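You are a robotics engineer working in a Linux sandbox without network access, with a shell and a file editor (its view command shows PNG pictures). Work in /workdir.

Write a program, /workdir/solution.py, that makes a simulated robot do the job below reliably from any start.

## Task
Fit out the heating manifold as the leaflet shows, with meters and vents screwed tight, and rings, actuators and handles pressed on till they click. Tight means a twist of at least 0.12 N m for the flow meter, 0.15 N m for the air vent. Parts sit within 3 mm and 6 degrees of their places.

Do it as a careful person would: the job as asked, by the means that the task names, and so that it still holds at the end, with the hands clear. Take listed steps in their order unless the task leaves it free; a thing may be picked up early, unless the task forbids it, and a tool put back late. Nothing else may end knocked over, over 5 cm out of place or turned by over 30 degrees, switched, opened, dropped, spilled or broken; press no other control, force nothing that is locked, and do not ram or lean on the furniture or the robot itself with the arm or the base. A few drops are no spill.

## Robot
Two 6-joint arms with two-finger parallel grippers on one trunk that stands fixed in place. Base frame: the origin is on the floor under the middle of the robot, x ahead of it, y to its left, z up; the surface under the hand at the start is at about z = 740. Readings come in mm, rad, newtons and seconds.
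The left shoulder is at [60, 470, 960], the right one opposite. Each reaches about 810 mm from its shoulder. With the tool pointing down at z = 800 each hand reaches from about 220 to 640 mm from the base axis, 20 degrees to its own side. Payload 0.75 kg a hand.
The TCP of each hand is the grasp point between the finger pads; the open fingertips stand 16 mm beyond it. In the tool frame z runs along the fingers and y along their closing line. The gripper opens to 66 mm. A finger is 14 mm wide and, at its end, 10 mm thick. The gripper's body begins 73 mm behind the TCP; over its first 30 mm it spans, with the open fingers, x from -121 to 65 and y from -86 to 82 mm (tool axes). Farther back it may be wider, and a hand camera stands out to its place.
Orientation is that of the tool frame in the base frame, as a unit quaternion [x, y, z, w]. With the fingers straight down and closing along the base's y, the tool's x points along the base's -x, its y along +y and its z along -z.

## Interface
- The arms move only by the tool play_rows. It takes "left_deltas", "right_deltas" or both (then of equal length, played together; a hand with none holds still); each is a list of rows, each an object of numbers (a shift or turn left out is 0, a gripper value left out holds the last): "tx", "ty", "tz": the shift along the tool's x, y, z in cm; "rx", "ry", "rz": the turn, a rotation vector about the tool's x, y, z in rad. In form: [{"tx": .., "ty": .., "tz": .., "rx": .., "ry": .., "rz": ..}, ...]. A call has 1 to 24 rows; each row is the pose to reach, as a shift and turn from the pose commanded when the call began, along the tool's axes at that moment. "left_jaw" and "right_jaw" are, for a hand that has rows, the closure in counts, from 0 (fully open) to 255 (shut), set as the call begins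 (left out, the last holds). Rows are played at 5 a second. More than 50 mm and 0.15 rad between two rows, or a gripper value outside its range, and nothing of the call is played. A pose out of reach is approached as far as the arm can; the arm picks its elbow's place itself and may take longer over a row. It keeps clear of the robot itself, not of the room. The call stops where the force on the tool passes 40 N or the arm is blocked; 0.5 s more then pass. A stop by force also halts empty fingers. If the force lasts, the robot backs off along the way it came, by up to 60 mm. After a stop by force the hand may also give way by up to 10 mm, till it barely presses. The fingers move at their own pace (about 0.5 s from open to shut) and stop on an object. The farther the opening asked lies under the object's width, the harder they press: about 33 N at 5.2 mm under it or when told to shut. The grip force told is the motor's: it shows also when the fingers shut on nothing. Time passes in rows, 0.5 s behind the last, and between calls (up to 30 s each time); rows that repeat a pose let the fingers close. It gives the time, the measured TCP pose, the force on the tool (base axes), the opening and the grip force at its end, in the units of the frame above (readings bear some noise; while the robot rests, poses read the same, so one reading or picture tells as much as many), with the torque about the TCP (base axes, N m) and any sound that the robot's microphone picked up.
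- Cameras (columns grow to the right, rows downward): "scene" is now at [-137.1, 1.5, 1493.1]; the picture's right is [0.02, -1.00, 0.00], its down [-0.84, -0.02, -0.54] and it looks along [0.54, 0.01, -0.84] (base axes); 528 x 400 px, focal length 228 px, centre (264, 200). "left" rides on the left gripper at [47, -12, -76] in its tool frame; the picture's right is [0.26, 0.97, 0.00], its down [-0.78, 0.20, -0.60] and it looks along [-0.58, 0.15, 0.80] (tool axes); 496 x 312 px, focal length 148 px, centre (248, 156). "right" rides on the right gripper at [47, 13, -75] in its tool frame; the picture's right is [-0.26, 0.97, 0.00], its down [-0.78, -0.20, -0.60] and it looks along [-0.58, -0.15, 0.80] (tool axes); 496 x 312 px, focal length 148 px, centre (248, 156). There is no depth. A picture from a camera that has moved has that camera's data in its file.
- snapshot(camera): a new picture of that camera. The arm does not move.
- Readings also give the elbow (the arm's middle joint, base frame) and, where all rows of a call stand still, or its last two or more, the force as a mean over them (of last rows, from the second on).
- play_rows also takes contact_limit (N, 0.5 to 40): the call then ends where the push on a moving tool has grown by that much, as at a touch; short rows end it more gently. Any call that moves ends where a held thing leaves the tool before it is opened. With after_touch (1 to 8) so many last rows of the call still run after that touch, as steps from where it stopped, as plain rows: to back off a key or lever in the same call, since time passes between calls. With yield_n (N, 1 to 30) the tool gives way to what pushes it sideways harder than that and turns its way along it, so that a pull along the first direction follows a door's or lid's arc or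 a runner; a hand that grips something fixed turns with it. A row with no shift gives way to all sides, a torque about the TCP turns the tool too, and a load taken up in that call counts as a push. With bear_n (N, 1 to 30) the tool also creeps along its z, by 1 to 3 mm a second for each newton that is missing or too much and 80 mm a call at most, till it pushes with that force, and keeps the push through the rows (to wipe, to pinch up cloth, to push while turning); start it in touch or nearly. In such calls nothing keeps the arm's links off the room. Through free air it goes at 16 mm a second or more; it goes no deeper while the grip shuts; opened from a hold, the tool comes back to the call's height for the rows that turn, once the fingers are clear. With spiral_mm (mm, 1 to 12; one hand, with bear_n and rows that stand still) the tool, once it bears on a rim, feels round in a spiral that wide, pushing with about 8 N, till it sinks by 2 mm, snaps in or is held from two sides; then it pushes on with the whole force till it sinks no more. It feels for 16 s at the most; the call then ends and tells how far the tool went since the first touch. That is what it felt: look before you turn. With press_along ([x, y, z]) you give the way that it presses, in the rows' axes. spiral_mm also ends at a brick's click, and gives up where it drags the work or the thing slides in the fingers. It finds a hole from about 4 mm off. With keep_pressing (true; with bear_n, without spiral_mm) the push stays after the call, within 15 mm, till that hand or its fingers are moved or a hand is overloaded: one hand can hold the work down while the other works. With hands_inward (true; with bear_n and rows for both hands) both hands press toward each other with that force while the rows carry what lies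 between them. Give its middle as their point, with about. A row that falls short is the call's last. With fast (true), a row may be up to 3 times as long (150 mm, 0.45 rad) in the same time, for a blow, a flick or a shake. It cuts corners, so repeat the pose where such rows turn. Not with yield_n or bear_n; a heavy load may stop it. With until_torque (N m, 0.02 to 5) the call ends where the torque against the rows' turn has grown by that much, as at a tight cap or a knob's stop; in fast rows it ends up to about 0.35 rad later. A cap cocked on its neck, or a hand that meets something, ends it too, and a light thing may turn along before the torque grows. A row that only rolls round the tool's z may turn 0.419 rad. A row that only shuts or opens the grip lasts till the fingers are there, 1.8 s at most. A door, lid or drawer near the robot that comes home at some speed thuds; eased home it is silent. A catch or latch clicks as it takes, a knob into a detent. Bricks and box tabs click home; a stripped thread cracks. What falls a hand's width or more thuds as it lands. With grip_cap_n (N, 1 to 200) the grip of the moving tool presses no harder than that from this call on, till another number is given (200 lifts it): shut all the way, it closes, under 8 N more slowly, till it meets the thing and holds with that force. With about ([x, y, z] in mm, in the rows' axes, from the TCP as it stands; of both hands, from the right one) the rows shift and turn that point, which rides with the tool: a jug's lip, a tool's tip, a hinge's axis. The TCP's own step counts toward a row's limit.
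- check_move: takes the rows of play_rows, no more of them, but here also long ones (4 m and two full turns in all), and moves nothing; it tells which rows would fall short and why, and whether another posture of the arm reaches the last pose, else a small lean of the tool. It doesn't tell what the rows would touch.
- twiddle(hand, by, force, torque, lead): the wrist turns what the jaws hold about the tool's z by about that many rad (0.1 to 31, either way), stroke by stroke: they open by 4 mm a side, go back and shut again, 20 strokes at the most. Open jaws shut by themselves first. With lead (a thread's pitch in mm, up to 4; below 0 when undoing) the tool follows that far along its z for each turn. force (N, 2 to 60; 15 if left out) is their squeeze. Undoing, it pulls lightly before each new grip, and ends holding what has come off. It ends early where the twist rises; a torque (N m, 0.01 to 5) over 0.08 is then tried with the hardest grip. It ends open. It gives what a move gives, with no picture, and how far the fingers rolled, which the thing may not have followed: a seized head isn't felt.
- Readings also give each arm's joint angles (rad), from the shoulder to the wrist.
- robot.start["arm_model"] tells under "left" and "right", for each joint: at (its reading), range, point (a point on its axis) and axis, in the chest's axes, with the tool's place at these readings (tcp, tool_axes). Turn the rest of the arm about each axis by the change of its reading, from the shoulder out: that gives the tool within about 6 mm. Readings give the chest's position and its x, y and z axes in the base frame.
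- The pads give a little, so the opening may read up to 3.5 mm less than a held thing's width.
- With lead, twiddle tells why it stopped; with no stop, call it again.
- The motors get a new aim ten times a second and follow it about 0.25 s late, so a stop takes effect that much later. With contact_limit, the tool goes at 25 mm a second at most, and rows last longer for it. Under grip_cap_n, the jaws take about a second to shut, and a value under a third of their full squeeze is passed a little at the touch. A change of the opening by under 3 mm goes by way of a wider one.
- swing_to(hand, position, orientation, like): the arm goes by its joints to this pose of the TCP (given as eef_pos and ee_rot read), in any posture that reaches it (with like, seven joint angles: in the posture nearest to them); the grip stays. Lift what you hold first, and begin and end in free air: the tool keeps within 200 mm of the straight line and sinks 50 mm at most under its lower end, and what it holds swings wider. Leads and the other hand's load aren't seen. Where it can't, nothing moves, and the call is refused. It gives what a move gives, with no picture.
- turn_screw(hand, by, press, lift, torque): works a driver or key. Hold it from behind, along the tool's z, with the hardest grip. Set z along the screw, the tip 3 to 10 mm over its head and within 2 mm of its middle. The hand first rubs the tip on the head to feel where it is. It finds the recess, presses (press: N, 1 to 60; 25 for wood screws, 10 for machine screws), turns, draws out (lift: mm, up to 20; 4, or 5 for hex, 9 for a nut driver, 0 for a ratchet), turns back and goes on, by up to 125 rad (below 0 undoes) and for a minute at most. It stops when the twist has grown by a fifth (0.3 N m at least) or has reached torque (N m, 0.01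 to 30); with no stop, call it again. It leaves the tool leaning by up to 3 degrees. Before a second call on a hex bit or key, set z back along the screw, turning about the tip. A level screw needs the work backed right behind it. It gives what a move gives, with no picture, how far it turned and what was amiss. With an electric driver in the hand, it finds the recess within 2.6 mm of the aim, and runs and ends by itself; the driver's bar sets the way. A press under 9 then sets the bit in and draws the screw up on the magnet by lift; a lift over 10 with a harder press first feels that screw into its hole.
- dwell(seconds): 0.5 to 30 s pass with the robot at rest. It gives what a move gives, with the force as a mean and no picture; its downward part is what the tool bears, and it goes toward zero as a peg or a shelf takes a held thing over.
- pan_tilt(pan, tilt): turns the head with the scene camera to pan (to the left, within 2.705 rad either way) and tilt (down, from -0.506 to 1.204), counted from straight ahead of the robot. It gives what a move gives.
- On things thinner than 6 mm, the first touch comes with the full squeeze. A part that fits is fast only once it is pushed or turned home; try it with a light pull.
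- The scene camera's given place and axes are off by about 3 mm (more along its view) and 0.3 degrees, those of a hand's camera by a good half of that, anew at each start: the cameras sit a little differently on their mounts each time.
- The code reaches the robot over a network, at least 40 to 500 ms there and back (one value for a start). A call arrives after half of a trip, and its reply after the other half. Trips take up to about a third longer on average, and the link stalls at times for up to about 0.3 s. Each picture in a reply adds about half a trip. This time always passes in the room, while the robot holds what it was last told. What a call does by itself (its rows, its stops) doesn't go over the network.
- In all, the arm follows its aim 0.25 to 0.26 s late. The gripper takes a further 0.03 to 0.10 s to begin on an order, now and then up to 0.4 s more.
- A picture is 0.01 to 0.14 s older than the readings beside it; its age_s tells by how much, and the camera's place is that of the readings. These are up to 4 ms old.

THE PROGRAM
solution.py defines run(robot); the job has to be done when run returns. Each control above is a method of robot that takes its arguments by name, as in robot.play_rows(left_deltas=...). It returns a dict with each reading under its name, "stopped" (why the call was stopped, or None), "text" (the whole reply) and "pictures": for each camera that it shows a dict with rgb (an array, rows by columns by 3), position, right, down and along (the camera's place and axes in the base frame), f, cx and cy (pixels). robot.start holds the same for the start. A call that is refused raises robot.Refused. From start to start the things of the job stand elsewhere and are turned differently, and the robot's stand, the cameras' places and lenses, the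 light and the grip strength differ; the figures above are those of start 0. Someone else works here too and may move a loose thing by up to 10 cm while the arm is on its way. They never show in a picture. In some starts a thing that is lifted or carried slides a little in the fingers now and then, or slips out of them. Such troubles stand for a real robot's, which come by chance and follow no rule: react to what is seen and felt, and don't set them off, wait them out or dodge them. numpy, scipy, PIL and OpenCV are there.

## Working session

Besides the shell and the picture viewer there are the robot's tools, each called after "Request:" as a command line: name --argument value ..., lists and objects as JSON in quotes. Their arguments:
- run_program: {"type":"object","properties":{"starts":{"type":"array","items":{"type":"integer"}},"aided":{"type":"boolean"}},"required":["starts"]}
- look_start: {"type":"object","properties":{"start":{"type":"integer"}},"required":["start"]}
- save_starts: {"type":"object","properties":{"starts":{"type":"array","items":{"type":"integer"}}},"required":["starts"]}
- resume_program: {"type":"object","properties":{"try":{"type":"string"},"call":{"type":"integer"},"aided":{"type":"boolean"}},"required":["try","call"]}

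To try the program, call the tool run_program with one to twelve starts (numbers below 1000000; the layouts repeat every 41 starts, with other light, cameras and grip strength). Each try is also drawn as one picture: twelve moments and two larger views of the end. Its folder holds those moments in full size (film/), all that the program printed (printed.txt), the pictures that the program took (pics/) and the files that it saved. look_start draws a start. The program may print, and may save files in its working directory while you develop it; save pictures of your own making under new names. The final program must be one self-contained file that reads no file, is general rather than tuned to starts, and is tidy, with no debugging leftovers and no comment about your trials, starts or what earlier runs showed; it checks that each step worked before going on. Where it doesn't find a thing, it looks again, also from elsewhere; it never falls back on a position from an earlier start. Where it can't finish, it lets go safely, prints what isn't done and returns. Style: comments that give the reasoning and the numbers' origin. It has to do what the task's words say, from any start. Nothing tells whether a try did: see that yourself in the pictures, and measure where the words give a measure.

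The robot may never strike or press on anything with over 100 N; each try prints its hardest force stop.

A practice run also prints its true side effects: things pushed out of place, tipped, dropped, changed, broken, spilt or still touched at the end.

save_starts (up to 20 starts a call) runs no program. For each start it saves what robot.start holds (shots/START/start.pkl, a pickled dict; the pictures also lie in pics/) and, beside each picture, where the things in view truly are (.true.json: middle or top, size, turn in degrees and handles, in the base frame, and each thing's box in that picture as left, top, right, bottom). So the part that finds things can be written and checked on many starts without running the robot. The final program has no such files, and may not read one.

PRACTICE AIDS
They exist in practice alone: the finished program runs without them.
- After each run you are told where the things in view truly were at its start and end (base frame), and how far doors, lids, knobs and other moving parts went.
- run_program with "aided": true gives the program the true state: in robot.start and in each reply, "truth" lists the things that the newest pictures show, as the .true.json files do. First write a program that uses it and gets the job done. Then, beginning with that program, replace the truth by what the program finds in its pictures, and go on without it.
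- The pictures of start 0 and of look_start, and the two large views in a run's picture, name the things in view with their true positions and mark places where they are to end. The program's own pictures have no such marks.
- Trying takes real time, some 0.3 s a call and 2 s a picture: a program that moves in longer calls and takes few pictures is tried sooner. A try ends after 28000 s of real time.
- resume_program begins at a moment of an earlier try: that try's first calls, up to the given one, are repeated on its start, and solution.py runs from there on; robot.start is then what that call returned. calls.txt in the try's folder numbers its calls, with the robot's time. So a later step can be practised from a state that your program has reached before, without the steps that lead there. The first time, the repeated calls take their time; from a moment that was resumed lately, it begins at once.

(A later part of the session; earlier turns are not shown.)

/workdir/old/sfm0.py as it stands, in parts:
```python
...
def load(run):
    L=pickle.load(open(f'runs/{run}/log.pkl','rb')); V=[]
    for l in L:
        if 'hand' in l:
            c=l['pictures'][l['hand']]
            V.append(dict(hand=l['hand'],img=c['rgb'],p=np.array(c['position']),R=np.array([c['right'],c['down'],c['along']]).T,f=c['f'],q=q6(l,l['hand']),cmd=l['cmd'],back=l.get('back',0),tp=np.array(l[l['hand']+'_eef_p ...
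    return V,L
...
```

```bash
cd /workdir; cat src/c_calib.py dev.py
```

```text
from b_arm import *  # DEV

# ---------------------------------------------------------------- calibration on the table's cloth
#
# The readings are off by some mm and degrees, anew at each start. The cloth is flat and mottled, so
# two pictures of the same spot tell how far their cameras are off against each other. Some thousand
# such pairs fix each arm's joint zeros, foot and camera mount.

PLAN_CORNER = np.array([880.0, 700.0])     # far left corner of the plan view
PLAN_SHAPE = (440, 940)
PLAN_STEP = 1.5                            # mm a pixel
PATCH = 14                                 # half a patch's side, in plan pixels


def cloth_mask(rgb):
    """Pixels of the cloth, which stays green under any of the room's colour casts."""
    r, g, b = cv2.split(cv2.GaussianBlur(rgb.astype(np.float32), (0, 0), 0.8) + 1)
    green = (g > 1.08 * r) & (g < 2.4 * r) & (g > 0.95 * b) & (g < 1.8 * b) & (g > 30) & (g < 250)
    return cv2.erode(green.astype(np.uint8), np.ones((5, 5))).astype(np.float32)


def plan_points(cells):
    """Table points at (row, column) cells of the plan view."""
    xy = PLAN_CORNER - PLAN_STEP * np.asarray(cells)
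    return np.concatenate([xy, np.full_like(xy[..., :1], TABLE_Z)], -1)


def cloth_plan(view):
    """The cloth's mottle as seen from straight above, and where the picture shows it."""
    points = plan_points(np.moveaxis(np.indices(PLAN_SHAPE), 0, -1))
    mask = cloth_mask(view.rgb)
    light = np.log(view.rgb.sum(2, dtype=np.float32) + 3)
    plan = cv2.remap(np.dstack([light * mask, mask]), view.project(points)[0].astype(np.float32), None, cv2.INTER_CUBIC)
    # The mottle is 2 to 7 mm in size; shadows are coarser, the camera's grain is finer.
    fine, coarse = (cv2.GaussianBlur(plan, (0, 0), mm / PLAN_STEP) for mm in (2, 7))
    mottle = fine[..., 0] / np.maximum(fine[..., 1], 1e-3) - coarse[..., 0] / np.maximum(coarse[..., 1], 1e-3)
    seen = (plan[..., 1] > 0.95) & (norm(points[..., :2] - view.eye[:2]) < 1.6 * (view.eye[2] - TABLE_Z))
    return np.clip(mottle, -0.04, 0.04) * seen, cv2.blur(seen.astype(np.float32), (2 * PATCH + 1,) * 2)


def cloth_matches(views, search):
    """Rows of (view, other view, pixel, other pixel) that show the same spot of cloth."""
    plans = [cloth_plan(view) for view in views]
    reach, found = PATCH + search, []
    for i, (mottle, cover) in enumerate(plans):
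        for r, c in np.argwhere(cover[reach:-reach:20, reach:-reach:20] > 0.8) * 20 + reach:
            patch = mottle[r - PATCH:r + PATCH + 1, c - PATCH:c + PATCH + 1]
            others = [j % len(views) for j in range(i + 1, i + len(views)) if plans[j % len(views)][1][r, c] > 0.6]
            for j in others[::len(others) // 5 + 1]:
                score = cv2.matchTemplate(plans[j][0][r - reach:r + reach + 1, c - reach:c + reach + 1],
                                          patch, cv2.TM_CCORR_NORMED)
                _, best, _, (u, v) = cv2.minMaxLoc(score)
                if best > 0.55 and 0 < min(u, v) and max(u, v) < 2 * search:
                    cell = [r - search + v + peak_offset(score[v - 1:v + 2, u]),
                            c - search + u + peak_offset(score[v, u - 1:u + 2])]
                    found.append([i, j, *views[i].project(plan_points([r, c]))[0],
                                  *views[j].project(plan_points(cell))[0]])
    return np.array(found).reshape(-1, 6)


def peak_offset(three):
    """Where a parabola through three samples has its top."""
    return (three[2] - three[0]) / max(2 * (2 * three[1] - three[0] - three[2]), 1e-6)


def calibrate(arms, views):
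    """Fits the arms' unknowns to the pictures; returns the number of agreeing pairs and their median miss."""
    size = len(CALIBRATION_SPREAD)
    q = np.array([v.q for v in views])
    owner = np.array([arms.index(v.arm) for v in views])
    x = np.concatenate([arm.unknowns / CALIBRATION_SPREAD for arm in arms])
    for search, scales in ((32, (8.0, 2.0)), (8, (1.0,)), (4, (0.7,))):
        matches = cloth_matches(views, search)
        if len(matches) < 200:
            return 0, np.inf
        matches = matches[::len(matches) // 4000 + 1]
        index = matches[:, :2].astype(int)
        xy = (matches[:, 2:].reshape(-1, 2, 2) - views[0].centre) / np.array([v.f for v in views])[index][..., None]
        rays = np.concatenate([xy, np.ones_like(xy[..., :1])], -1)[..., None]

        def misses(x):
            cameras = np.empty((len(views), 4, 4))
            for k, arm in enumerate(arms):
                arm.calibrate(x[k * size:(k + 1) * size] * CALIBRATION_SPREAD)
                cameras[owner == k] = arm.camera(q[owner == k])
            eye, ray = cameras[index, :3, 3], (cameras[index, :3, :3] @ rays)[..., 0]
            spot = eye[..., :2] + ray[..., :2] * (TABLE_Z - eye[..., 2:]) / ray[..., 2:]
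            return spot[:, 0] - spot[:, 1]

        for scale in np.repeat(scales, 3):
            # Reweighting sheds false matches. Pairs share their pictures' errors, so they count for
            # about a tenth of what their number would say.
            weight = 0.3 / scale / np.sqrt(1 + (norm(misses(x)) / scale) ** 2)[:, None] ** 2
            x = least_squares(lambda x: np.concatenate([(misses(x) * weight).ravel(), x]), x, max_nfev=2).x
        miss = norm(misses(x))
        for view in views:
            view.place()
    return int(np.sum(miss < 2)), float(np.median(miss))
import sys; sys.path.insert(0,'/workdir/src')
import pickle,time,os
from c_calib import *
np.set_printoptions(linewidth=220,suppress=True,precision=2)
def log(*a):
    with open('log.txt','a') as f: print(*a,file=f)
def extra(r): return ' '.join(l for l in r['text'].split('\n') if not l.startswith(('left_','right_','left j','right j','clock','chest','head','truth')))[:400]
class Rec:
    """logs calls"""
    def __init__(s,robot): s._r=robot; s.start=robot.start; s.Refused=robot.Refused; s.n=0; s.truth=robot.start.get('truth'); s.last=robot.start
    def __getattr__(s,k):
        f=getattr(s._r,k)
        def g(**kw):
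            r=f(**kw); s.n+=1
            if 'truth' in r: s.truth=r['truth']
            if 'clock' in r: s.last=r
            with open('calls.log','a') as fl:
                o={a:(len(b) if a.endswith('deltas') else b) for a,b in kw.items() if a not in('position','orientation','like')}
                print(s.n,r.get('clock'),k,o,*((r['left_width'],r['right_width'],r['left_eef_pos'],r['right_eef_pos'],r['left_ft_force'],r['right_ft_force'],extra(r)) if 'clock' in r else ()),file=fl)
            return r
        return g
def park(arm):
    arm.swing(arm.joints(pointing_down([330,-500*arm.sign,1060])))
def survey_poses(arm,n,seed=0,z=(940,1000)):
    rng=np.random.default_rng(seed); out=[]
    while len(out)<n:
        p=np.array([rng.uniform(300,600),rng.uniform(-450,100) if arm.sign>0 else rng.uniform(-50,400),rng.uniform(*z)])
        az=np.arctan2(p[1]-arm.shoulder[1],p[0]-60); t=rng.uniform(0,.45); a=rng.uniform(0,2*np.pi)
        T=pointing_down(p,az+rng.uniform(-2.3,2.3),(t*np.cos(a),t*np.sin(a)))
        if arm.reaches(T): out.append(T)
    q=arm.joints(np.array(out)); return q[np.argsort(q[:,5])]
def startup(robot,n=16,dwell=True):
    arms=[Arm(robot,'left'),Arm(robot,'right')]; V=[]
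    park(arms[1])
    for a in arms:
        for q in survey_poses(a,n):
            a.swing(q)
            if dwell: a.read(robot.dwell(seconds=0.5))
            V.append(a.look())
        park(a)
    t=time.time(); log('calib',calibrate(arms,V),time.time()-t,[a.unknowns/CALIBRATION_SPREAD for a in arms])
    return arms,V
def vdict(v,**k): return dict(rgb=v.rgb,camera=v.camera,tool=v.tool,f=v.f,side=v.arm.side,opening=v.opening,q=v.q,**k)
class PV(View):
    def __init__(s,d): s.__dict__.update(d); s.eye=s.camera[:3,3]; s.centre=np.array([247.5,155.5])
def save_cal(arms,name='cal.pkl'): pickle.dump([(a.shoulder,a.mount,a.unknowns) for a in arms],open(name,'wb'))
def load_cal(robot,name):
    arms=[]
    for side,(sh,m,u) in zip(('left','right'),pickle.load(open(name,'rb'))):
        a=Arm.__new__(Arm); Kinematics.__init__(a,side,sh,m); a.calibrate(u); a.robot,a.side,a.jaw=robot,side,0; a.read(robot.start); a.forget_command(); arms.append(a)
    return arms
```

```bash
cd /workdir; cat ex.py collect.py dataA.py gauge.py vis.py mont.py
```

```text
from dev import *
G,TR=pickle.load(open('/workdir/G0.pkl','rb')); F=pickle.load(open('/workdir/F0.pkl','rb'))
def near(truth,name,xy):
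    c=[t for t in truth if t['name']==name]
    return min(c,key=lambda t:norm(np.array(t['centre'][:len(xy)])-xy)) if c else None
def cen(t): return apply(G,[t['centre']])[0]
def site(u,v,h): return apply(F,[[u,v,h]])[0]
def travel(a,T,z=960):
    if a.tool[2,3]<z-5:
        for zz in np.arange(z,a.tool[2,3],-10):
            up=shifted(a.tool,EZ*(zz-a.tool[2,3]))
            if a.reaches(up): a.move(up); break
    while not a.reaches(shifted(T,EZ*max(0,z-T[2,3]))) and z>T[2,3]: z-=10
    a.swing(a.joints(shifted(T,EZ*max(0,z-T[2,3]))))
def err(a,T): return np.r_[a.tool[:3,3]-T[:3,3],rotvec(a.tool[:3,:3]@T[:3,:3].T)/DEG]
def settle(a,T,n=4,tol=.6,gain=1.0,verbose=False):
    q=a.joints(T)
    for i in range(n):
        e=err(a,T)
        if verbose: log('  settle',i,e,'dq',(q-a.q)*1000,'cmd-q',(a.command-a.q+a.sag(q))*1000)
        if norm(e[:3])<tol and norm(e[3:])<.5: break
        a.rows((a.command+gain*(q-a.q))[None])
    return err(a,T)
def brief(r,side='right'):
    t=r['text']; return '%s | F %s M %s w %.1f g %.1f'%(r['stopped'],r[side+'_ft_force'],r[side+'_moment'],r[side+'_width'],r[side+'_finger_force'])
def extra(r): return ' '.join(l for l in r['text'].split('\n') if not l.startswith(('left_','right_','clock','chest','head','truth')))
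def pick(a,p,yaw,opening=60,lean=(0,0),cap=None):
    T=pointing_down(p,yaw,lean); a.jaw=int(255*(1-opening/66)); travel(a,T); a.move(shifted(T,EZ*50)); a.move(T,step=15); nudge(a,T,1.0,3); e=err(a,T)
    a.grip(0,**({'grip_cap_n':cap} if cap else {})); log('pick',p,e,brief(a.reply,a.side),extra(a.reply)); T=a.tool; a.move(shifted(T,EZ*70)); return T
def put(a,T,opening=60):
    travel(a,T); a.move(shifted(T,EZ*20)); a.move(shifted(T,EZ*.5),step=10); a.grip(opening); a.move(shifted(a.tool,EZ*70))
def swing_any(a,T):
    a.read(a.robot.swing_to(hand=a.side,position=T[:3,3].tolist(),orientation=Rotation.from_matrix(T[:3,:3]).as_quat().tolist())); a.forget_command()
def flipq(q):
    q=q.copy(); q[3]-=np.pi*np.sign(q[3]); q[4]*=-1; q[5]-=np.pi*np.sign(q[5]); return q
def natural(a,T):
    q=a.joints(T)+a.zeros
    return (flipq(q) if abs(q[3])>np.pi/2 else q)-a.zeros
def extra(r): return ' '.join(l for l in r['text'].split('\n') if not l.startswith(('left_','right_','left j','right j','clock','chest','head','truth')))[:400]
Fi=inverse(F)
def state(a,name,tag,foot=None):
    t=near(a.robot.truth,name,a.tool[:3,3]); r=a.reply
    log('%-12s'%tag,'tcp',apply(Fi,a.tool[None,:3,3])[0].round(1),'part',None if t is None else (apply(Fi,cen(t)[None])[0].round(1).tolist(),t['yaw'],t['tilt']),'F',a.force,'M',a.moment,'w',a.opening,'|',extra(r))
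def inhand(a,name):
    a.read(a.robot.dwell(seconds=.5)); v=a.look(); t=near(a.robot.truth,name,a.tool[:3,3]); c=apply(inverse(v.tool),cen(t)[None])[0]; log('inhand',name,c,t['tilt'],t['yaw']); return c
def over(a,c,half,s,gap,yaw):
    R0=pointing_down([0,0,0],yaw)[:3,:3]
    return pose(np.array(s)+EZ*(gap+half)-R0@c,R0)
def creep(a,goal,step=3,**k): return a.move(goal,step=step,**k)
def nudge(a,T,tol=.7,n=5):
    q=a.joints(T)
    for i in range(n):
        e=err(a,T)
        if norm(e[:2])<tol and abs(e[2])<1.5 and norm(e[3:])<.6: break
        d=q-a.q; goal=np.where(np.abs(d)>.0012,q-a.sag(q)+STICTION*np.sign(d)*.9,a.command)
        if i: goal=np.where((np.abs(d)>.0012)&(np.sign(d)==np.sign(last)),a.command+.7*d,goal)
        last=d; a.rows(np.linspace(a.command,goal,3)[1:])
    log('nudge',i,err(a,T))
def get(a,name,xy,dz,yaw,opening,lean=(0,0)):
    for k in range(4):
        a.jaw=int(255*(1-opening/66)); travel(a,pointing_down([*xy,880],yaw,lean),900); a.look(); t=near(a.robot.truth,name,xy); p=cen(t); xy=p[:2]; p[2]=t['foot_top_z'][1]+dz
        if t['tilt']>5 and t['tilt']<175: raise Trouble('fell %s'%t)
        T=pointing_down(p,yaw,lean); a.move(shifted(T,-T[:3,2]*40)); a.move(T,step=15); nudge(a,T,1.,3); a.grip(0); T=a.tool; a.move(shifted(T,EZ*40)); a.stay()
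        if a.opening>5: return T
        log('slipped',name)
    raise Trouble('no grip')
def carry(a,T,z):
    for k in range(3):
        try: travel(a,T,z); return
        except Trouble as e: log(e); raise
def transfer(L,R,name,xy,dz,opening,yaw=-1.57,spot=(287,-45),lean=(0,0),lean2=(0,0),yaw2=-1.57):
    t=near(TR,name,xy); T=get(L,name,xy,dz,yaw,opening,lean); T2=pointing_down([*spot,T[2,3]-(t['foot_top_z'][0]-740)],yaw2,lean2)
    travel(L,T2,900); L.move(shifted(T2,EZ*10)); L.move(shifted(T2,-EZ*1),step=3); L.grip(opening); L.move(shifted(L.tool,EZ*70)); park(L); L.look()
def seat(R,n,half,s,yaw,first,bear,spiral,z=960):
    travel(R,over(R,np.array([0,0,half]),half,s,30,yaw),z); c=inhand(R,n)
    T=over(R,c,half,s,5,yaw); R.move(shifted(T,EZ*10)); R.move(T,step=5); nudge(R,T); state(R,n,'above')
    creep(R,shifted(T,-EZ*(5+first))); state(R,n,'down')
    if spiral: R.stay(2,bear_n=bear,spiral_mm=spiral); state(R,n,'spiral')
    return c
def leave(R,n,w,out):
    R.swing(R.q); R.grip(w); R.move(shifted(R.tool,EZ*60)); out.append(vdict(R.look(),tag=n)); state(R,n,'clear'); log('CALL',R.robot.n)
from dev import *
def box_points(lo,hi,step):
    ax=[np.linspace(a,b,max(2,int(np.ceil((b-a)/step))+1)) for a,b in zip(lo,hi)]
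    g=np.stack(np.meshgrid(*ax,indexing='ij'),-1).reshape(-1,3)
    return g[((g==lo)|(g==hi)).any(1)]
HAND=np.vstack([box_points(np.array(a,float),np.array(b,float),30) for a,b in (((-9,-45,0),(9,45,16)),((-29,-60,-73),(29,60,-40)),((-35,-86,-103),(22,86,-73)),((20,-25,-92),(65,25,-68)),((-121,-24,-140),(-35,24,-92)),((-35,-35,-225),(35,35,-100)))])
def clear(a,q):
    p=apply(a.true(q),HAND); x,y,z=np.moveaxis(p,-1,0)
    floor=np.where((y<-150)&(x>340)&(x<570),880,845); floor=np.where((x>610)&(y<80),np.maximum(floor,850+(x-610)*2.0),floor); floor=np.where(x<210,880,floor)
    floor=np.where((x>610)&(y>480),np.maximum(floor,850+(x-610)*2.0),floor)
    return (z>floor).all(-1)
def sample(a,rng,n,zr,tilt,yr=None):
    out=[]
    while len(out)<n:
        p=np.array([rng.uniform(280,680),rng.uniform(*(yr or ((-520,120) if a.sign>0 else (-80,440)))),rng.uniform(*zr)])
        az=np.arctan2(p[1]-a.shoulder[1],p[0]-60); t=rng.uniform(*tilt); b=rng.uniform(0,2*np.pi)
        T=pointing_down(p,az+rng.uniform(-2.8,2.8),(t*np.cos(b),t*np.sin(b)))
        if a.reaches(T):
            q=a.joints(T); hit=p+T[:3,2]*(p[2]-740)/-T[2,2]
            if clear(a,q) and abs(q[3])<1.6 and 270<hit[0]<720 and -560<hit[1]<460: out.append(q)
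    return out
def tour(q0,qs):
    qs=list(qs); out=[]
    while qs:
        i=int(np.argmin([np.abs((q-q0)*[2,2,2,1,1,.7]).max() for q in qs])); q0=qs.pop(i); out.append(q0)
    return out
def blind(a):
    a.swing(a.joints(pointing_down([300,-640*a.sign,1080],-1.3*a.sign,(-.1,-.7*a.sign)))); a.look()
def record(a,tag,prev):
    pic=a.robot.snapshot(camera=a.side)['pictures'][a.side]; v=View(a,pic)
    return dict(png=cv2.imencode('.png',v.rgb)[1],f=v.f,q=v.q,prev=prev,command=a.command.copy(),side=a.side,opening=a.opening,tag=tag,truth=a.robot.truth)
def run(robot):
    t0=time.time(); robot=Rec(robot); first=robot.truth; start=int(os.getcwd().split('start')[-1]); rng=np.random.default_rng(start)
    robot.pan_tilt(pan=2.5,tilt=0.0); robot.snapshot(camera='scene')
    arms=[Arm(robot,'left'),Arm(robot,'right')]; out=[]
    for a in arms: park(a)
    blind(arms[1])
    for a in arms:
        park(a)
        for tag,qs in (('survey',sample(a,rng,16,(940,1000),(0,.6))),('near',sample(a,rng,22,(862,900),(0,.3))+sample(a,rng,16,(862,930),(.3,.95))+(sample(a,rng,12,(897,930),(0,.5),(-500,-180)) if a.sign>0 else []))):
            for q in tour(a.q,qs):
                if not clear(a,np.linspace(a.q,q,12)).all():
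                    up=a.q.copy(); up[1]-=.25; a.swing(up); up=q.copy(); up[1]-=.25; a.swing(up)
                try: prev=a.q; a.swing(q)
                except (Trouble,robot.Refused) as e: log(e); continue
                if tag=='near' and rng.random()<.5: a.grip(rng.choice([8,13,14,19,22,29,30,37,38,45,55,66]))
                else: a.read(robot.dwell(seconds=.5))
                out.append(record(a,tag,prev))
        up=a.q.copy(); up[1]-=.3; a.swing(up); park(a); blind(a)
    pickle.dump(dict(start=start,first=first,arms=[(a.shoulder,a.mount) for a in arms],views=out),open('/workdir/data/A%d.pkl'%start,'wb')); log('time',time.time()-t0)
from dev import *
class DV(View):
    def __init__(s,d,arms):
        s.__dict__.update(d); s.arm=arms[d['side']=='right']; s.centre=np.array([247.5,155.5]); s.place()
    @property
    def rgb(s):
        if '_rgb' not in s.__dict__: s._rgb=cv2.imdecode(s.png,1)
        return s._rgb
def loadA(start):
    D=pickle.load(open('/workdir/data/A%d.pkl'%start,'rb')); arms=[Kinematics(s,*a) for s,a in zip(('left','right'),D['arms'])]
    V=[DV(d,arms) for d in D['views']]; things=[]
    for t in D['first']+[t for v in V for t in v.truth]:
        if not any(t['name']==u['name'] and norm(np.subtract(t['centre'],u['centre']))<6 for u in things): things.append(t)
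    return arms,V,things
def loadC(s):
    arms,V,T=loadA(s); f='/workdir/data/C%d.pkl'%s
    if not os.path.exists(f):
        S=[v for v in V if v.tag=='survey']; calibrate(arms,S+[v for v in V if v.tag=='near'][::3])
        for v in V: v.place()
        from gauge import gauge
        pickle.dump(([a.unknowns for a in arms],gauge(V,T)),open(f,'wb'))
    u,G=pickle.load(open(f,'rb'))
    for a,x in zip(arms,u): a.calibrate(x)
    for v in V: v.place()
    return arms,V,T,G
from vis import *
def tri(eyes,rays):
    P=np.eye(3)-rays[:,:,None]*rays[:,None,:]; w=np.ones(len(eyes))
    for _ in range(8):
        A=(P*w[:,None,None]).sum(0); p=np.linalg.solve(A,((P@eyes[...,None])*w[:,None,None]).sum(0))[:,0]
        e=norm((P@(p-eyes)[...,None])[...,0]); w=1/(1+(e/1.)**2)
    return p,e
def colour_centre(V,c,kind):
    E,R=[],[]
    for v in V:
        if norm(v.eye-c)>330 or not visible(v,c+np.array([[25,25,0],[-25,25,0],[25,-25,0],[-25,-25,0]])): continue
        w=virtual(v,c,32,96); r,g,b=np.moveaxis(w.rgb.astype('f')+1,2,0)
        m=((r>2.2*g)&(r>2.2*b)&(r>50)) if kind=='red' else ((r>2.6*b)&(g>2.2*b)&(g>.62*r)&(r>60))
        cs,_=cv2.findContours(m.astype('u1'),cv2.RETR_EXTERNAL,cv2.CHAIN_APPROX_NONE)
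        if not cs: continue
        h=cv2.convexHull(max(cs,key=cv2.contourArea)); M=cv2.moments(h)
        if M['m00']<600: continue
        E.append(v.eye); R.append(w.rays(np.array([M['m10'],M['m01']])/M['m00']))
    if len(E)<3: return None
    p,e=tri(np.array(E),np.array(R)); return p,len(E),np.median(e)
def rigid(a,b):
    a0,b0=a.mean(0),b.mean(0); A,B=a-a0,b-b0; th=np.arctan2((A[:,0]*B[:,1]-A[:,1]*B[:,0]).sum(),(A[:,:2]*B[:,:2]).sum())
    R=turn([0,0,th]); t=b0-R@a0; t[2]=0; return pose(t,R)
def gauge(V,truth,verbose=False):
    a,b=[],[]
    for t in truth:
        k={'lock ring':'red','inlet cap':'yellow'}.get(t['name'])
        if k:
            c=np.array(t['centre']); r=colour_centre(V,c,k)
            if r:
                if verbose: print(t['name'],c,r[0]-c,r[1:])
                if r[2]<1.2: a.append(c); b.append(r[0])
    a,b=np.array(a),np.array(b); G=rigid(a,b)
    if verbose: print(apply(G,a)-b)
    return G
if __name__=='__main__':
    D=pickle.load(open('runs/007_start0/views.pkl','rb')); V=[PV(d) for d in D]; seen={}
    for v in D:
        for t in v.get('truth') or []: seen[t['name'],tuple(t['centre'])]=t
    G=gauge(V,list(seen.values()),True); print(G, rotvec(G[:3,:3])/DEG, apply(G,[[452,-360,801]])); pickle.dump((G,list(seen.values())),open('G0.pkl','wb'))
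from dev import *
from PIL import Image, ImageDraw
def virtual(v,c,half=45,size=300,up=EZ):
    """a picture resampled about point c, upright, half mm to each side"""
    d=c-v.eye; r=norm(d); z=d/r; x=np.cross(z,up); x=unit(x) if norm(x)>.05 else unit(np.cross(z,EX)); y=np.cross(z,x)
    w=PV(dict(camera=pose(v.eye,np.array([x,y,z]).T),f=size/2/half*r)); w.centre=np.array([size/2-.5]*2)
    uv=np.moveaxis(np.indices((size,size)),0,-1)[...,::-1]
    px,dep=v.project(v.eye+w.rays(uv)*100)
    w.rgb=cv2.remap(v.rgb,px.astype('f'),None,cv2.INTER_CUBIC); return w
def grid(ims,cols,out):
    h,w=ims[0].shape[:2]; ims=list(ims)+[np.zeros_like(ims[0])]*(-len(ims)%cols)
    Image.fromarray(np.vstack([np.hstack(ims[i:i+cols]) for i in range(0,len(ims),cols)])).save(out)
def visible(v,pts,margin=8):
    px,d=v.project(pts); px=px.round().astype(int)
    if (d<20).any() or (px<margin).any() or (px[:,0]>495-margin).any() or (px[:,1]>311-margin).any(): return False
    m=getattr(v,'dark',None)
    if m is None:
        m=cv2.morphologyEx((v.rgb.max(2)<50).astype('u1'),cv2.MORPH_OPEN,np.ones((11,11))); m=v.dark=cv2.dilate(m,np.ones((15,15)))
    return not m[px[:,1],px[:,0]].any()
def best_views(V,pts,n,side=0.5):
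    c=pts.mean(0); W=[v for v in V if visible(v,pts)]
    sc=[norm(v.eye-c)*(v.project(c)[1]/norm(v.eye-c))**1.5*(1+side*abs(unit(v.eye-c)[2])*2) for v in W]
    return [W[i] for i in np.argsort(sc)[:n]]
def plane(v,o,ex,ey,xr,yr,ppm,step=10,lines=True,gamma=1.0):
    """picture rectified on the plane o + a ex + b ey; b grows upward"""
    a=np.arange(xr[0],xr[1],1/ppm); b=np.arange(yr[1],yr[0],-1/ppm)
    P=o+a[None,:,None]*ex+b[:,None,None]*ey
    im=cv2.remap(v.rgb,v.project(P)[0].astype('f'),None,cv2.INTER_CUBIC); im=(255*(im/255.)**gamma).astype('u1'); ov=im.copy()
    for k in range(-1000,1000,step):
        u=int(round((k-xr[0])*ppm)); w=int(round((yr[1]-k)*ppm))
        if 0<=u<im.shape[1]:
            if lines: cv2.line(ov,(u,0),(u,im.shape[0]),(0,255,255) if k else (255,0,255),1)
        if 0<=w<im.shape[0]:
            if lines: cv2.line(ov,(0,w),(im.shape[1],w),(0,255,255) if k else (255,0,255),1)
    im=cv2.addWeighted(im,.6,ov,.4,0)
    for k in range(-1000,1000,step*(1 if step*ppm>30 else 2)):
        cv2.putText(im,str(k),(int((k-xr[0])*ppm)+1,10),0,.33,(255,0,255),1); cv2.putText(im,str(k),(0,int((yr[1]-k)*ppm)-1),0,.33,(255,0,255),1)
    return im
import sys
from PIL import Image, ImageDraw
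def mont(files,out,cols=2,scale=1.6,rot=False,crop=None):
    ims=[]
    for f in files:
        im=Image.open(f).convert('RGB')
        if crop: im=im.crop(crop)
        if rot: im=im.rotate(180)
        im=im.resize((int(im.width*scale),int(im.height*scale)),Image.LANCZOS)
        d=ImageDraw.Draw(im); d.rectangle((0,0,110,12),fill=(0,0,0)); d.text((2,0),f.split('/')[-1][:-4],fill=(255,255,0))
        ims.append(im)
    w=max(i.width for i in ims);h=max(i.height for i in ims)
    W=Image.new('RGB',(w*cols,h*((len(ims)+cols-1)//cols)))
    for i,im in enumerate(ims): W.paste(im,((i%cols)*w,(i//cols)*h))
    W.save(out)
if __name__=='__main__':
    import argparse
    p=argparse.ArgumentParser(); p.add_argument('out'); p.add_argument('files',nargs='+'); p.add_argument('-c',type=int,default=2); p.add_argument('-s',type=float,default=1.6); p.add_argument('-r',action='store_true'); p.add_argument('--crop')
    a=p.parse_args(); mont(a.files,a.out,a.c,a.s,a.r,tuple(map(int,a.crop.split(','))) if a.crop else None)
```

View /workdir/start0/pics/000_scene.png

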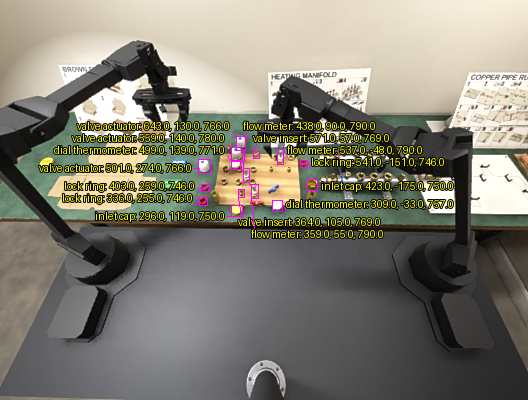

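```bash
cd /workdir; ls v | head -100; ls start0 start0/pics; cat t5.py t10.py t9.py; ls -la data; cat runs/018_start100/log.txt; python -c "
import pickle
D=pickle.load(open('data/A100.pkl','rb'))
for t in D['first']: print(t)
"
```

```text
a.png
all0.png
all1.png
b.png
fm_left.png
fm_right.png
s0_left.png
s0_right.png
s0_scene.png
start0:
pics

start0/pics:
000_left.json
000_left.png
000_right.json
000_right.png
000_scene.json
000_scene.png
from vis import *
V=[PV(d) for d in pickle.load(open('runs/007_start0/views.pkl','rb'))]
M=[v for v in V if v.tag=='man']
def med(o,ex,ey,xr,yr,ppm,W):
    a=np.arange(xr[0],xr[1],1/ppm); b=np.arange(yr[1],yr[0],-1/ppm)
    P=o+a[None,:,None]*ex+b[:,None,None]*ey; acc=0; ws=1e-6
    for v in W:
        visible(v,v.eye[None]+v.camera[:3,2]*100); px,d=v.project(P); px=px.astype('f')
        w=cv2.remap((1-v.dark).astype('f'),px,None,cv2.INTER_LINEAR)*(d>10)*(100/norm(P-v.eye))**4
        acc=acc+cv2.remap(v.rgb,px,None,cv2.INTER_CUBIC)*w[...,None]; ws=ws+w
    return (acc/ws[...,None]).astype('u1')
class Flat:
    def __init__(s,im,o,ex,ey,xr,yr,ppm): s.rgb=im; s.a=(o,ex,ey,xr,yr,ppm)
    def project(s,P):
        o,ex,ey,xr,yr,ppm=s.a; return np.stack([((P-o)@ex-xr[0])*ppm,(yr[1]-(P-o)@ey)*ppm],-1),0
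def mplane(o,ex,ey,xr,yr,ppm,W,**k): return plane(Flat(med(o,ex,ey,xr,yr,ppm,W),o,ex,ey,xr,yr,ppm),o,ex,ey,xr,yr,ppm,**k)
if __name__=='__main__':
  ims=[]
  for x,zs in ((402,(830,834,838,842)),(502,(850,854,858,862))):
    for z in zs: ims.append(mplane(np.array([x,-360,z]),-EY,EX,(-170,170),(-20,20),5,M))
  grid(ims,1,'v/a.png')
from dataA import *
from vis import *
ims={'valve insert':[],'handle':[],'tilt':[]}; plans=[]
for s in range(100,106):
    arms,V,T,G=loadC(s); print(s,G[:2,3],rotvec(G[:3,:3])[2]/DEG)
    for t in T:
        if 'tilt' not in t: continue
        c=apply(G,[t['centre']])[0]; k='tilt' if t['tilt']>50 else 'handle' if 'handle' in t['name'] else t['name']
        if k in ims:
            for v in best_views(V,c+np.array([[20,0,0],[-20,0,0],[0,20,0],[0,-20,0]]),3 if k=='tilt' else 1,side=1.5): ims[k].append((norm(v.eye-c)*(1+(k!='tilt')*2*unit(v.eye-c)[2]),virtual(v,c,30 if k!='tilt' else 40,240).rgb,t['tilt']))
    b=apply(G,[[t for t in T if t['name']=='manifold kit board'][0]['centre']])[0]; b[2]=777
    from t5 import med
    plans.append(med(b,-G[:3,1],G[:3,0],(-190,190),(-150,150),1.6,[v for v in V if v.tag=='near' and norm(v.eye[:2]-b[:2])<230]))
o=[x[1] for x in sorted(ims['valve insert'],key=lambda x:x[0])[:7]]+[x[1] for x in sorted(ims['handle'],key=lambda x:x[0])[:7]]+[x[1] for x in ims['tilt'][:14]]
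grid(o,7,'v/a.png'); grid(plans,3,'v/b.png'); pickle.dump(plans,open('plans.pkl','wb'))
from dataA import *
def torques(a,q): return a.sag(q)/np.where(SAG>0,SAG,1)
def study(s,terms):
    arms,V,T=loadA(s); u0,m=pickle.load(open('data/M%d.pkl'%s,'rb')); m=m[::len(m)//9000+1]
    q=np.array([v.q for v in V]); own=np.array([v.side=='right' for v in V]); idx=m[:,:2].astype(int)
    tau=np.array([torques(v.arm,v.q) for v in V]); dr=np.tanh((q-np.array([v.prev for v in V]))/.02)
    xy=(m[:,2:].reshape(-1,2,2)-V[0].centre)/np.array([v.f for v in V])[idx][...,None]; rays=np.concatenate([xy,np.ones_like(xy[...,:1])],-1)[...,None]
    feats={'flex':(tau,.01),'dir':(dr,.004),'gain':(q-q.mean(0),.01),'sgn':(np.tanh(tau/.05),.005),'sin':(np.sin(q),.01),'cos':(np.cos(q),.01)}
    n=17+6*len([t for t in terms if t in feats])+(4 if 'len' in terms else 0)+(1 if 'f' in terms else 0)
    def cams(x):
        C=np.empty((len(V),4,4)); F=np.ones(len(V))
        for k,a in enumerate(arms):
            p=x[k*n:(k+1)*n]; a.calibrate(p[:17]*CALIBRATION_SPREAD); w=own==k; qq=q[w].copy(); j=17
            for t in terms:
                if t in feats: qq=qq+feats[t][0][w]*feats[t][1]*p[j:j+6]; j+=6
            C[w]=a.camera(qq)
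            if 'len' in terms:
                e,wr,t=a.links(qq+a.zeros); C[w,:3,3]+=unit(e-a.shoulder)*p[j]+unit(wr-e)*p[j+1]+np.cross(unit(wr-e),heading(a.sign*qq[:,0]+np.pi/2))*p[j+2]+heading(a.sign*qq[:,0]+np.pi/2)*p[j+3]; j+=4
            if 'f' in terms: F[w]=1+.005*p[j]
        return C,F
    def misses(x):
        C,F=cams(x); r=rays.copy(); r[...,:2,0]*=F[idx][...,None]; eye,ray=C[idx,:3,3],(C[idx,:3,:3]@r)[...,0]; spot=eye[...,:2]+ray[...,:2]*(TABLE_Z-eye[...,2:])/ray[...,2:]
        return spot[:,0]-spot[:,1]
    x=np.zeros(2*n); x[:17]=u0[0]/CALIBRATION_SPREAD; x[n:n+17]=u0[1]/CALIBRATION_SPREAD; e0=np.median(norm(misses(x))); C0=cams(x)[0]
    for it in range(4):
        w=.3/.7/np.sqrt(1+(norm(misses(x))/.7)**2)[:,None]**2
        x=least_squares(lambda x:np.concatenate([(misses(x)*w).ravel(),x]),x,max_nfev=2).x
    e=norm(misses(x)); print(s,terms,'before %.3f after %.3f p90 %.2f'%(e0,np.median(e),np.percentile(e,90)))
    for k in range(2):
        j=17; o=''
        for t in terms:
            if t in feats: o+=' %s %s'%(t,(x[k*n+j:k*n+j+6]*feats[t][1]*1e3).round(1)); j+=6
        if terms: print('    ',o,x[k*n+j:(k+1)*n].round(1))
if __name__=='__main__':
  for s in (100,101,102):
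    for terms in ([],['flex'],['flex','dir'],['flex','gain','len','f']): study(s,terms)
total 167948
drwxr-xr-x  2 agent agent     4096 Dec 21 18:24 .
drwxr-xr-x 11 agent agent     4096 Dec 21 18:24 ..
-rw-r--r--  1 agent agent 28603554 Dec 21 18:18 A100.pkl
-rw-r--r--  1 agent agent 27092588 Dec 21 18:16 A101.pkl
-rw-r--r--  1 agent agent 27766996 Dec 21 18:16 A102.pkl
-rw-r--r--  1 agent agent 27497688 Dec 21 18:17 A103.pkl
-rw-r--r--  1 agent agent 27985904 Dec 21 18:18 A104.pkl
-rw-r--r--  1 agent agent 27690352 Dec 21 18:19 A105.pkl
-rw-r--r--  1 agent agent      616 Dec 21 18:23 C100.pkl
-rw-r--r--  1 agent agent      616 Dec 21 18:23 C101.pkl
-rw-r--r--  1 agent agent      616 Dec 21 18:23 C102.pkl
-rw-r--r--  1 agent agent      616 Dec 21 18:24 C103.pkl
-rw-r--r--  1 agent agent      616 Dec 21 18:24 C104.pkl
-rw-r--r--  1 agent agent      616 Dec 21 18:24 C105.pkl
-rw-r--r--  1 agent agent   875349 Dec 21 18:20 M100.pkl
-rw-r--r--  1 agent agent   787509 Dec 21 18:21 M101.pkl
-rw-r--r--  1 agent agent  1034037 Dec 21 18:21 M102.pkl
-rw-r--r--  1 agent agent   801141 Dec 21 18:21 M103.pkl
-rw-r--r--  1 agent agent   913125 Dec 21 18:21 M104.pkl
-rw-r--r--  1 agent agent   870837 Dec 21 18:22 M105.pkl
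time 492.8286921977997
{'name': 'valve insert', 'centre': [320.0, 230.0, 769.0], 'size': [23.0, 23.0, 31.0], 'yaw': 111.0, 'tilt': 0, 'foot_top_z': [754.0, 785.0]}
{'name': 'valve insert', 'centre': [371.0, 305.0, 755.0], 'size': [23.0, 23.0, 31.0], 'yaw': -70.0, 'tilt': 0, 'foot_top_z': [740.0, 771.0]}
{'name': 'valve insert', 'centre': [252.0, 34.0, 755.0], 'size': [23.0, 23.0, 31.0], 'yaw': 8.0, 'tilt': 0, 'foot_top_z': [740.0, 771.0]}
{'name': 'dial thermometer', 'centre': [371.0, 65.0, 771.0], 'size': [38.0, 38.0, 34.0], 'yaw': 114.0, 'tilt': 0, 'foot_top_z': [754.0, 788.0]}
{'name': 'inlet cap', 'centre': [492.0, 292.0, 750.0], 'size': [38.0, 38.0, 20.0], 'yaw': 115.0, 'tilt': 0, 'foot_top_z': [740.0, 760.0]}
{'name': 'dial thermometer', 'centre': [389.0, -83.0, 757.0], 'size': [38.0, 38.0, 34.0], 'yaw': 168.0, 'tilt': 0, 'foot_top_z': [740.0, 774.0]}
{'name': 'inlet cap', 'centre': [279.0, -107.0, 750.0], 'size': [38.0, 38.0, 20.0], 'yaw': -101.0, 'tilt': 0, 'foot_top_z': [740.0, 760.0]}
{'name': 'flow meter', 'centre': [248.0, 221.0, 776.0], 'size': [27.0, 23.0, 72.0], 'yaw': -3.0, 'tilt': 0, 'foot_top_z': [740.0, 812.0]}
{'name': 'lock ring', 'centre': [533.0, 71.0, 760.0], 'size': [29.0, 29.0, 13.0], 'yaw': 111.0, 'tilt': 0, 'foot_top_z': [754.0, 767.0]}
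{'name': 'valve actuator', 'centre': [567.0, 155.0, 766.0], 'size': [39.0, 39.0, 52.0], 'yaw': -25.0, 'tilt': 0, 'foot_top_z': [740.0, 793.0]}
{'name': 'flow meter', 'centre': [446.0, -1.0, 764.0], 'size': [27.0, 23.0, 72.0], 'yaw': 54.0, 'tilt': 95, 'foot_top_z': [750.0, 779.0]}
{'name': 'lock ring', 'centre': [309.0, 275.0, 754.0], 'size': [29.0, 29.0, 13.0], 'yaw': -24.0, 'tilt': 40, 'foot_top_z': [736.0, 772.0]}
{'name': 'valve actuator', 'centre': [498.0, 206.0, 780.0], 'size': [39.0, 39.0, 52.0], 'yaw': 65.0, 'tilt': 0, 'foot_top_z': [754.0, 807.0]}
{'name': 'flow meter', 'centre': [299.0, 329.0, 776.0], 'size': [27.0, 23.0, 72.0], 'yaw': -9.0, 'tilt': 0, 'foot_top_z': [740.0, 812.0]}
{'name': 'lock ring', 'centre': [308.0, -25.0, 760.0], 'size': [29.0, 29.0, 13.0], 'yaw': 106.0, 'tilt': 0, 'foot_top_z': [754.0, 767.0]}
{'name': 'valve actuator', 'centre': [385.0, -17.0, 780.0], 'size': [39.0, 39.0, 52.0], 'yaw': 164.0, 'tilt': 0, 'foot_top_z': [754.0, 807.0]}
```

```bash
cd /workdir; cat solution.py; (nohup sh -c 'sleep 120; top -b -n 2 -d 5 | tail -40 > /tmp/top.txt; python -c "
import numpy as np,time
a=np.random.rand(2000,2000).astype(\"f\");t=time.time()
for i in range(20): a@a
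print(20*16/(time.time()-t))" >> /tmp/top.txt' >/dev/null 2>&1 &)
```

```text
import sys; sys.path.insert(0,'/workdir')
from collect import run
```

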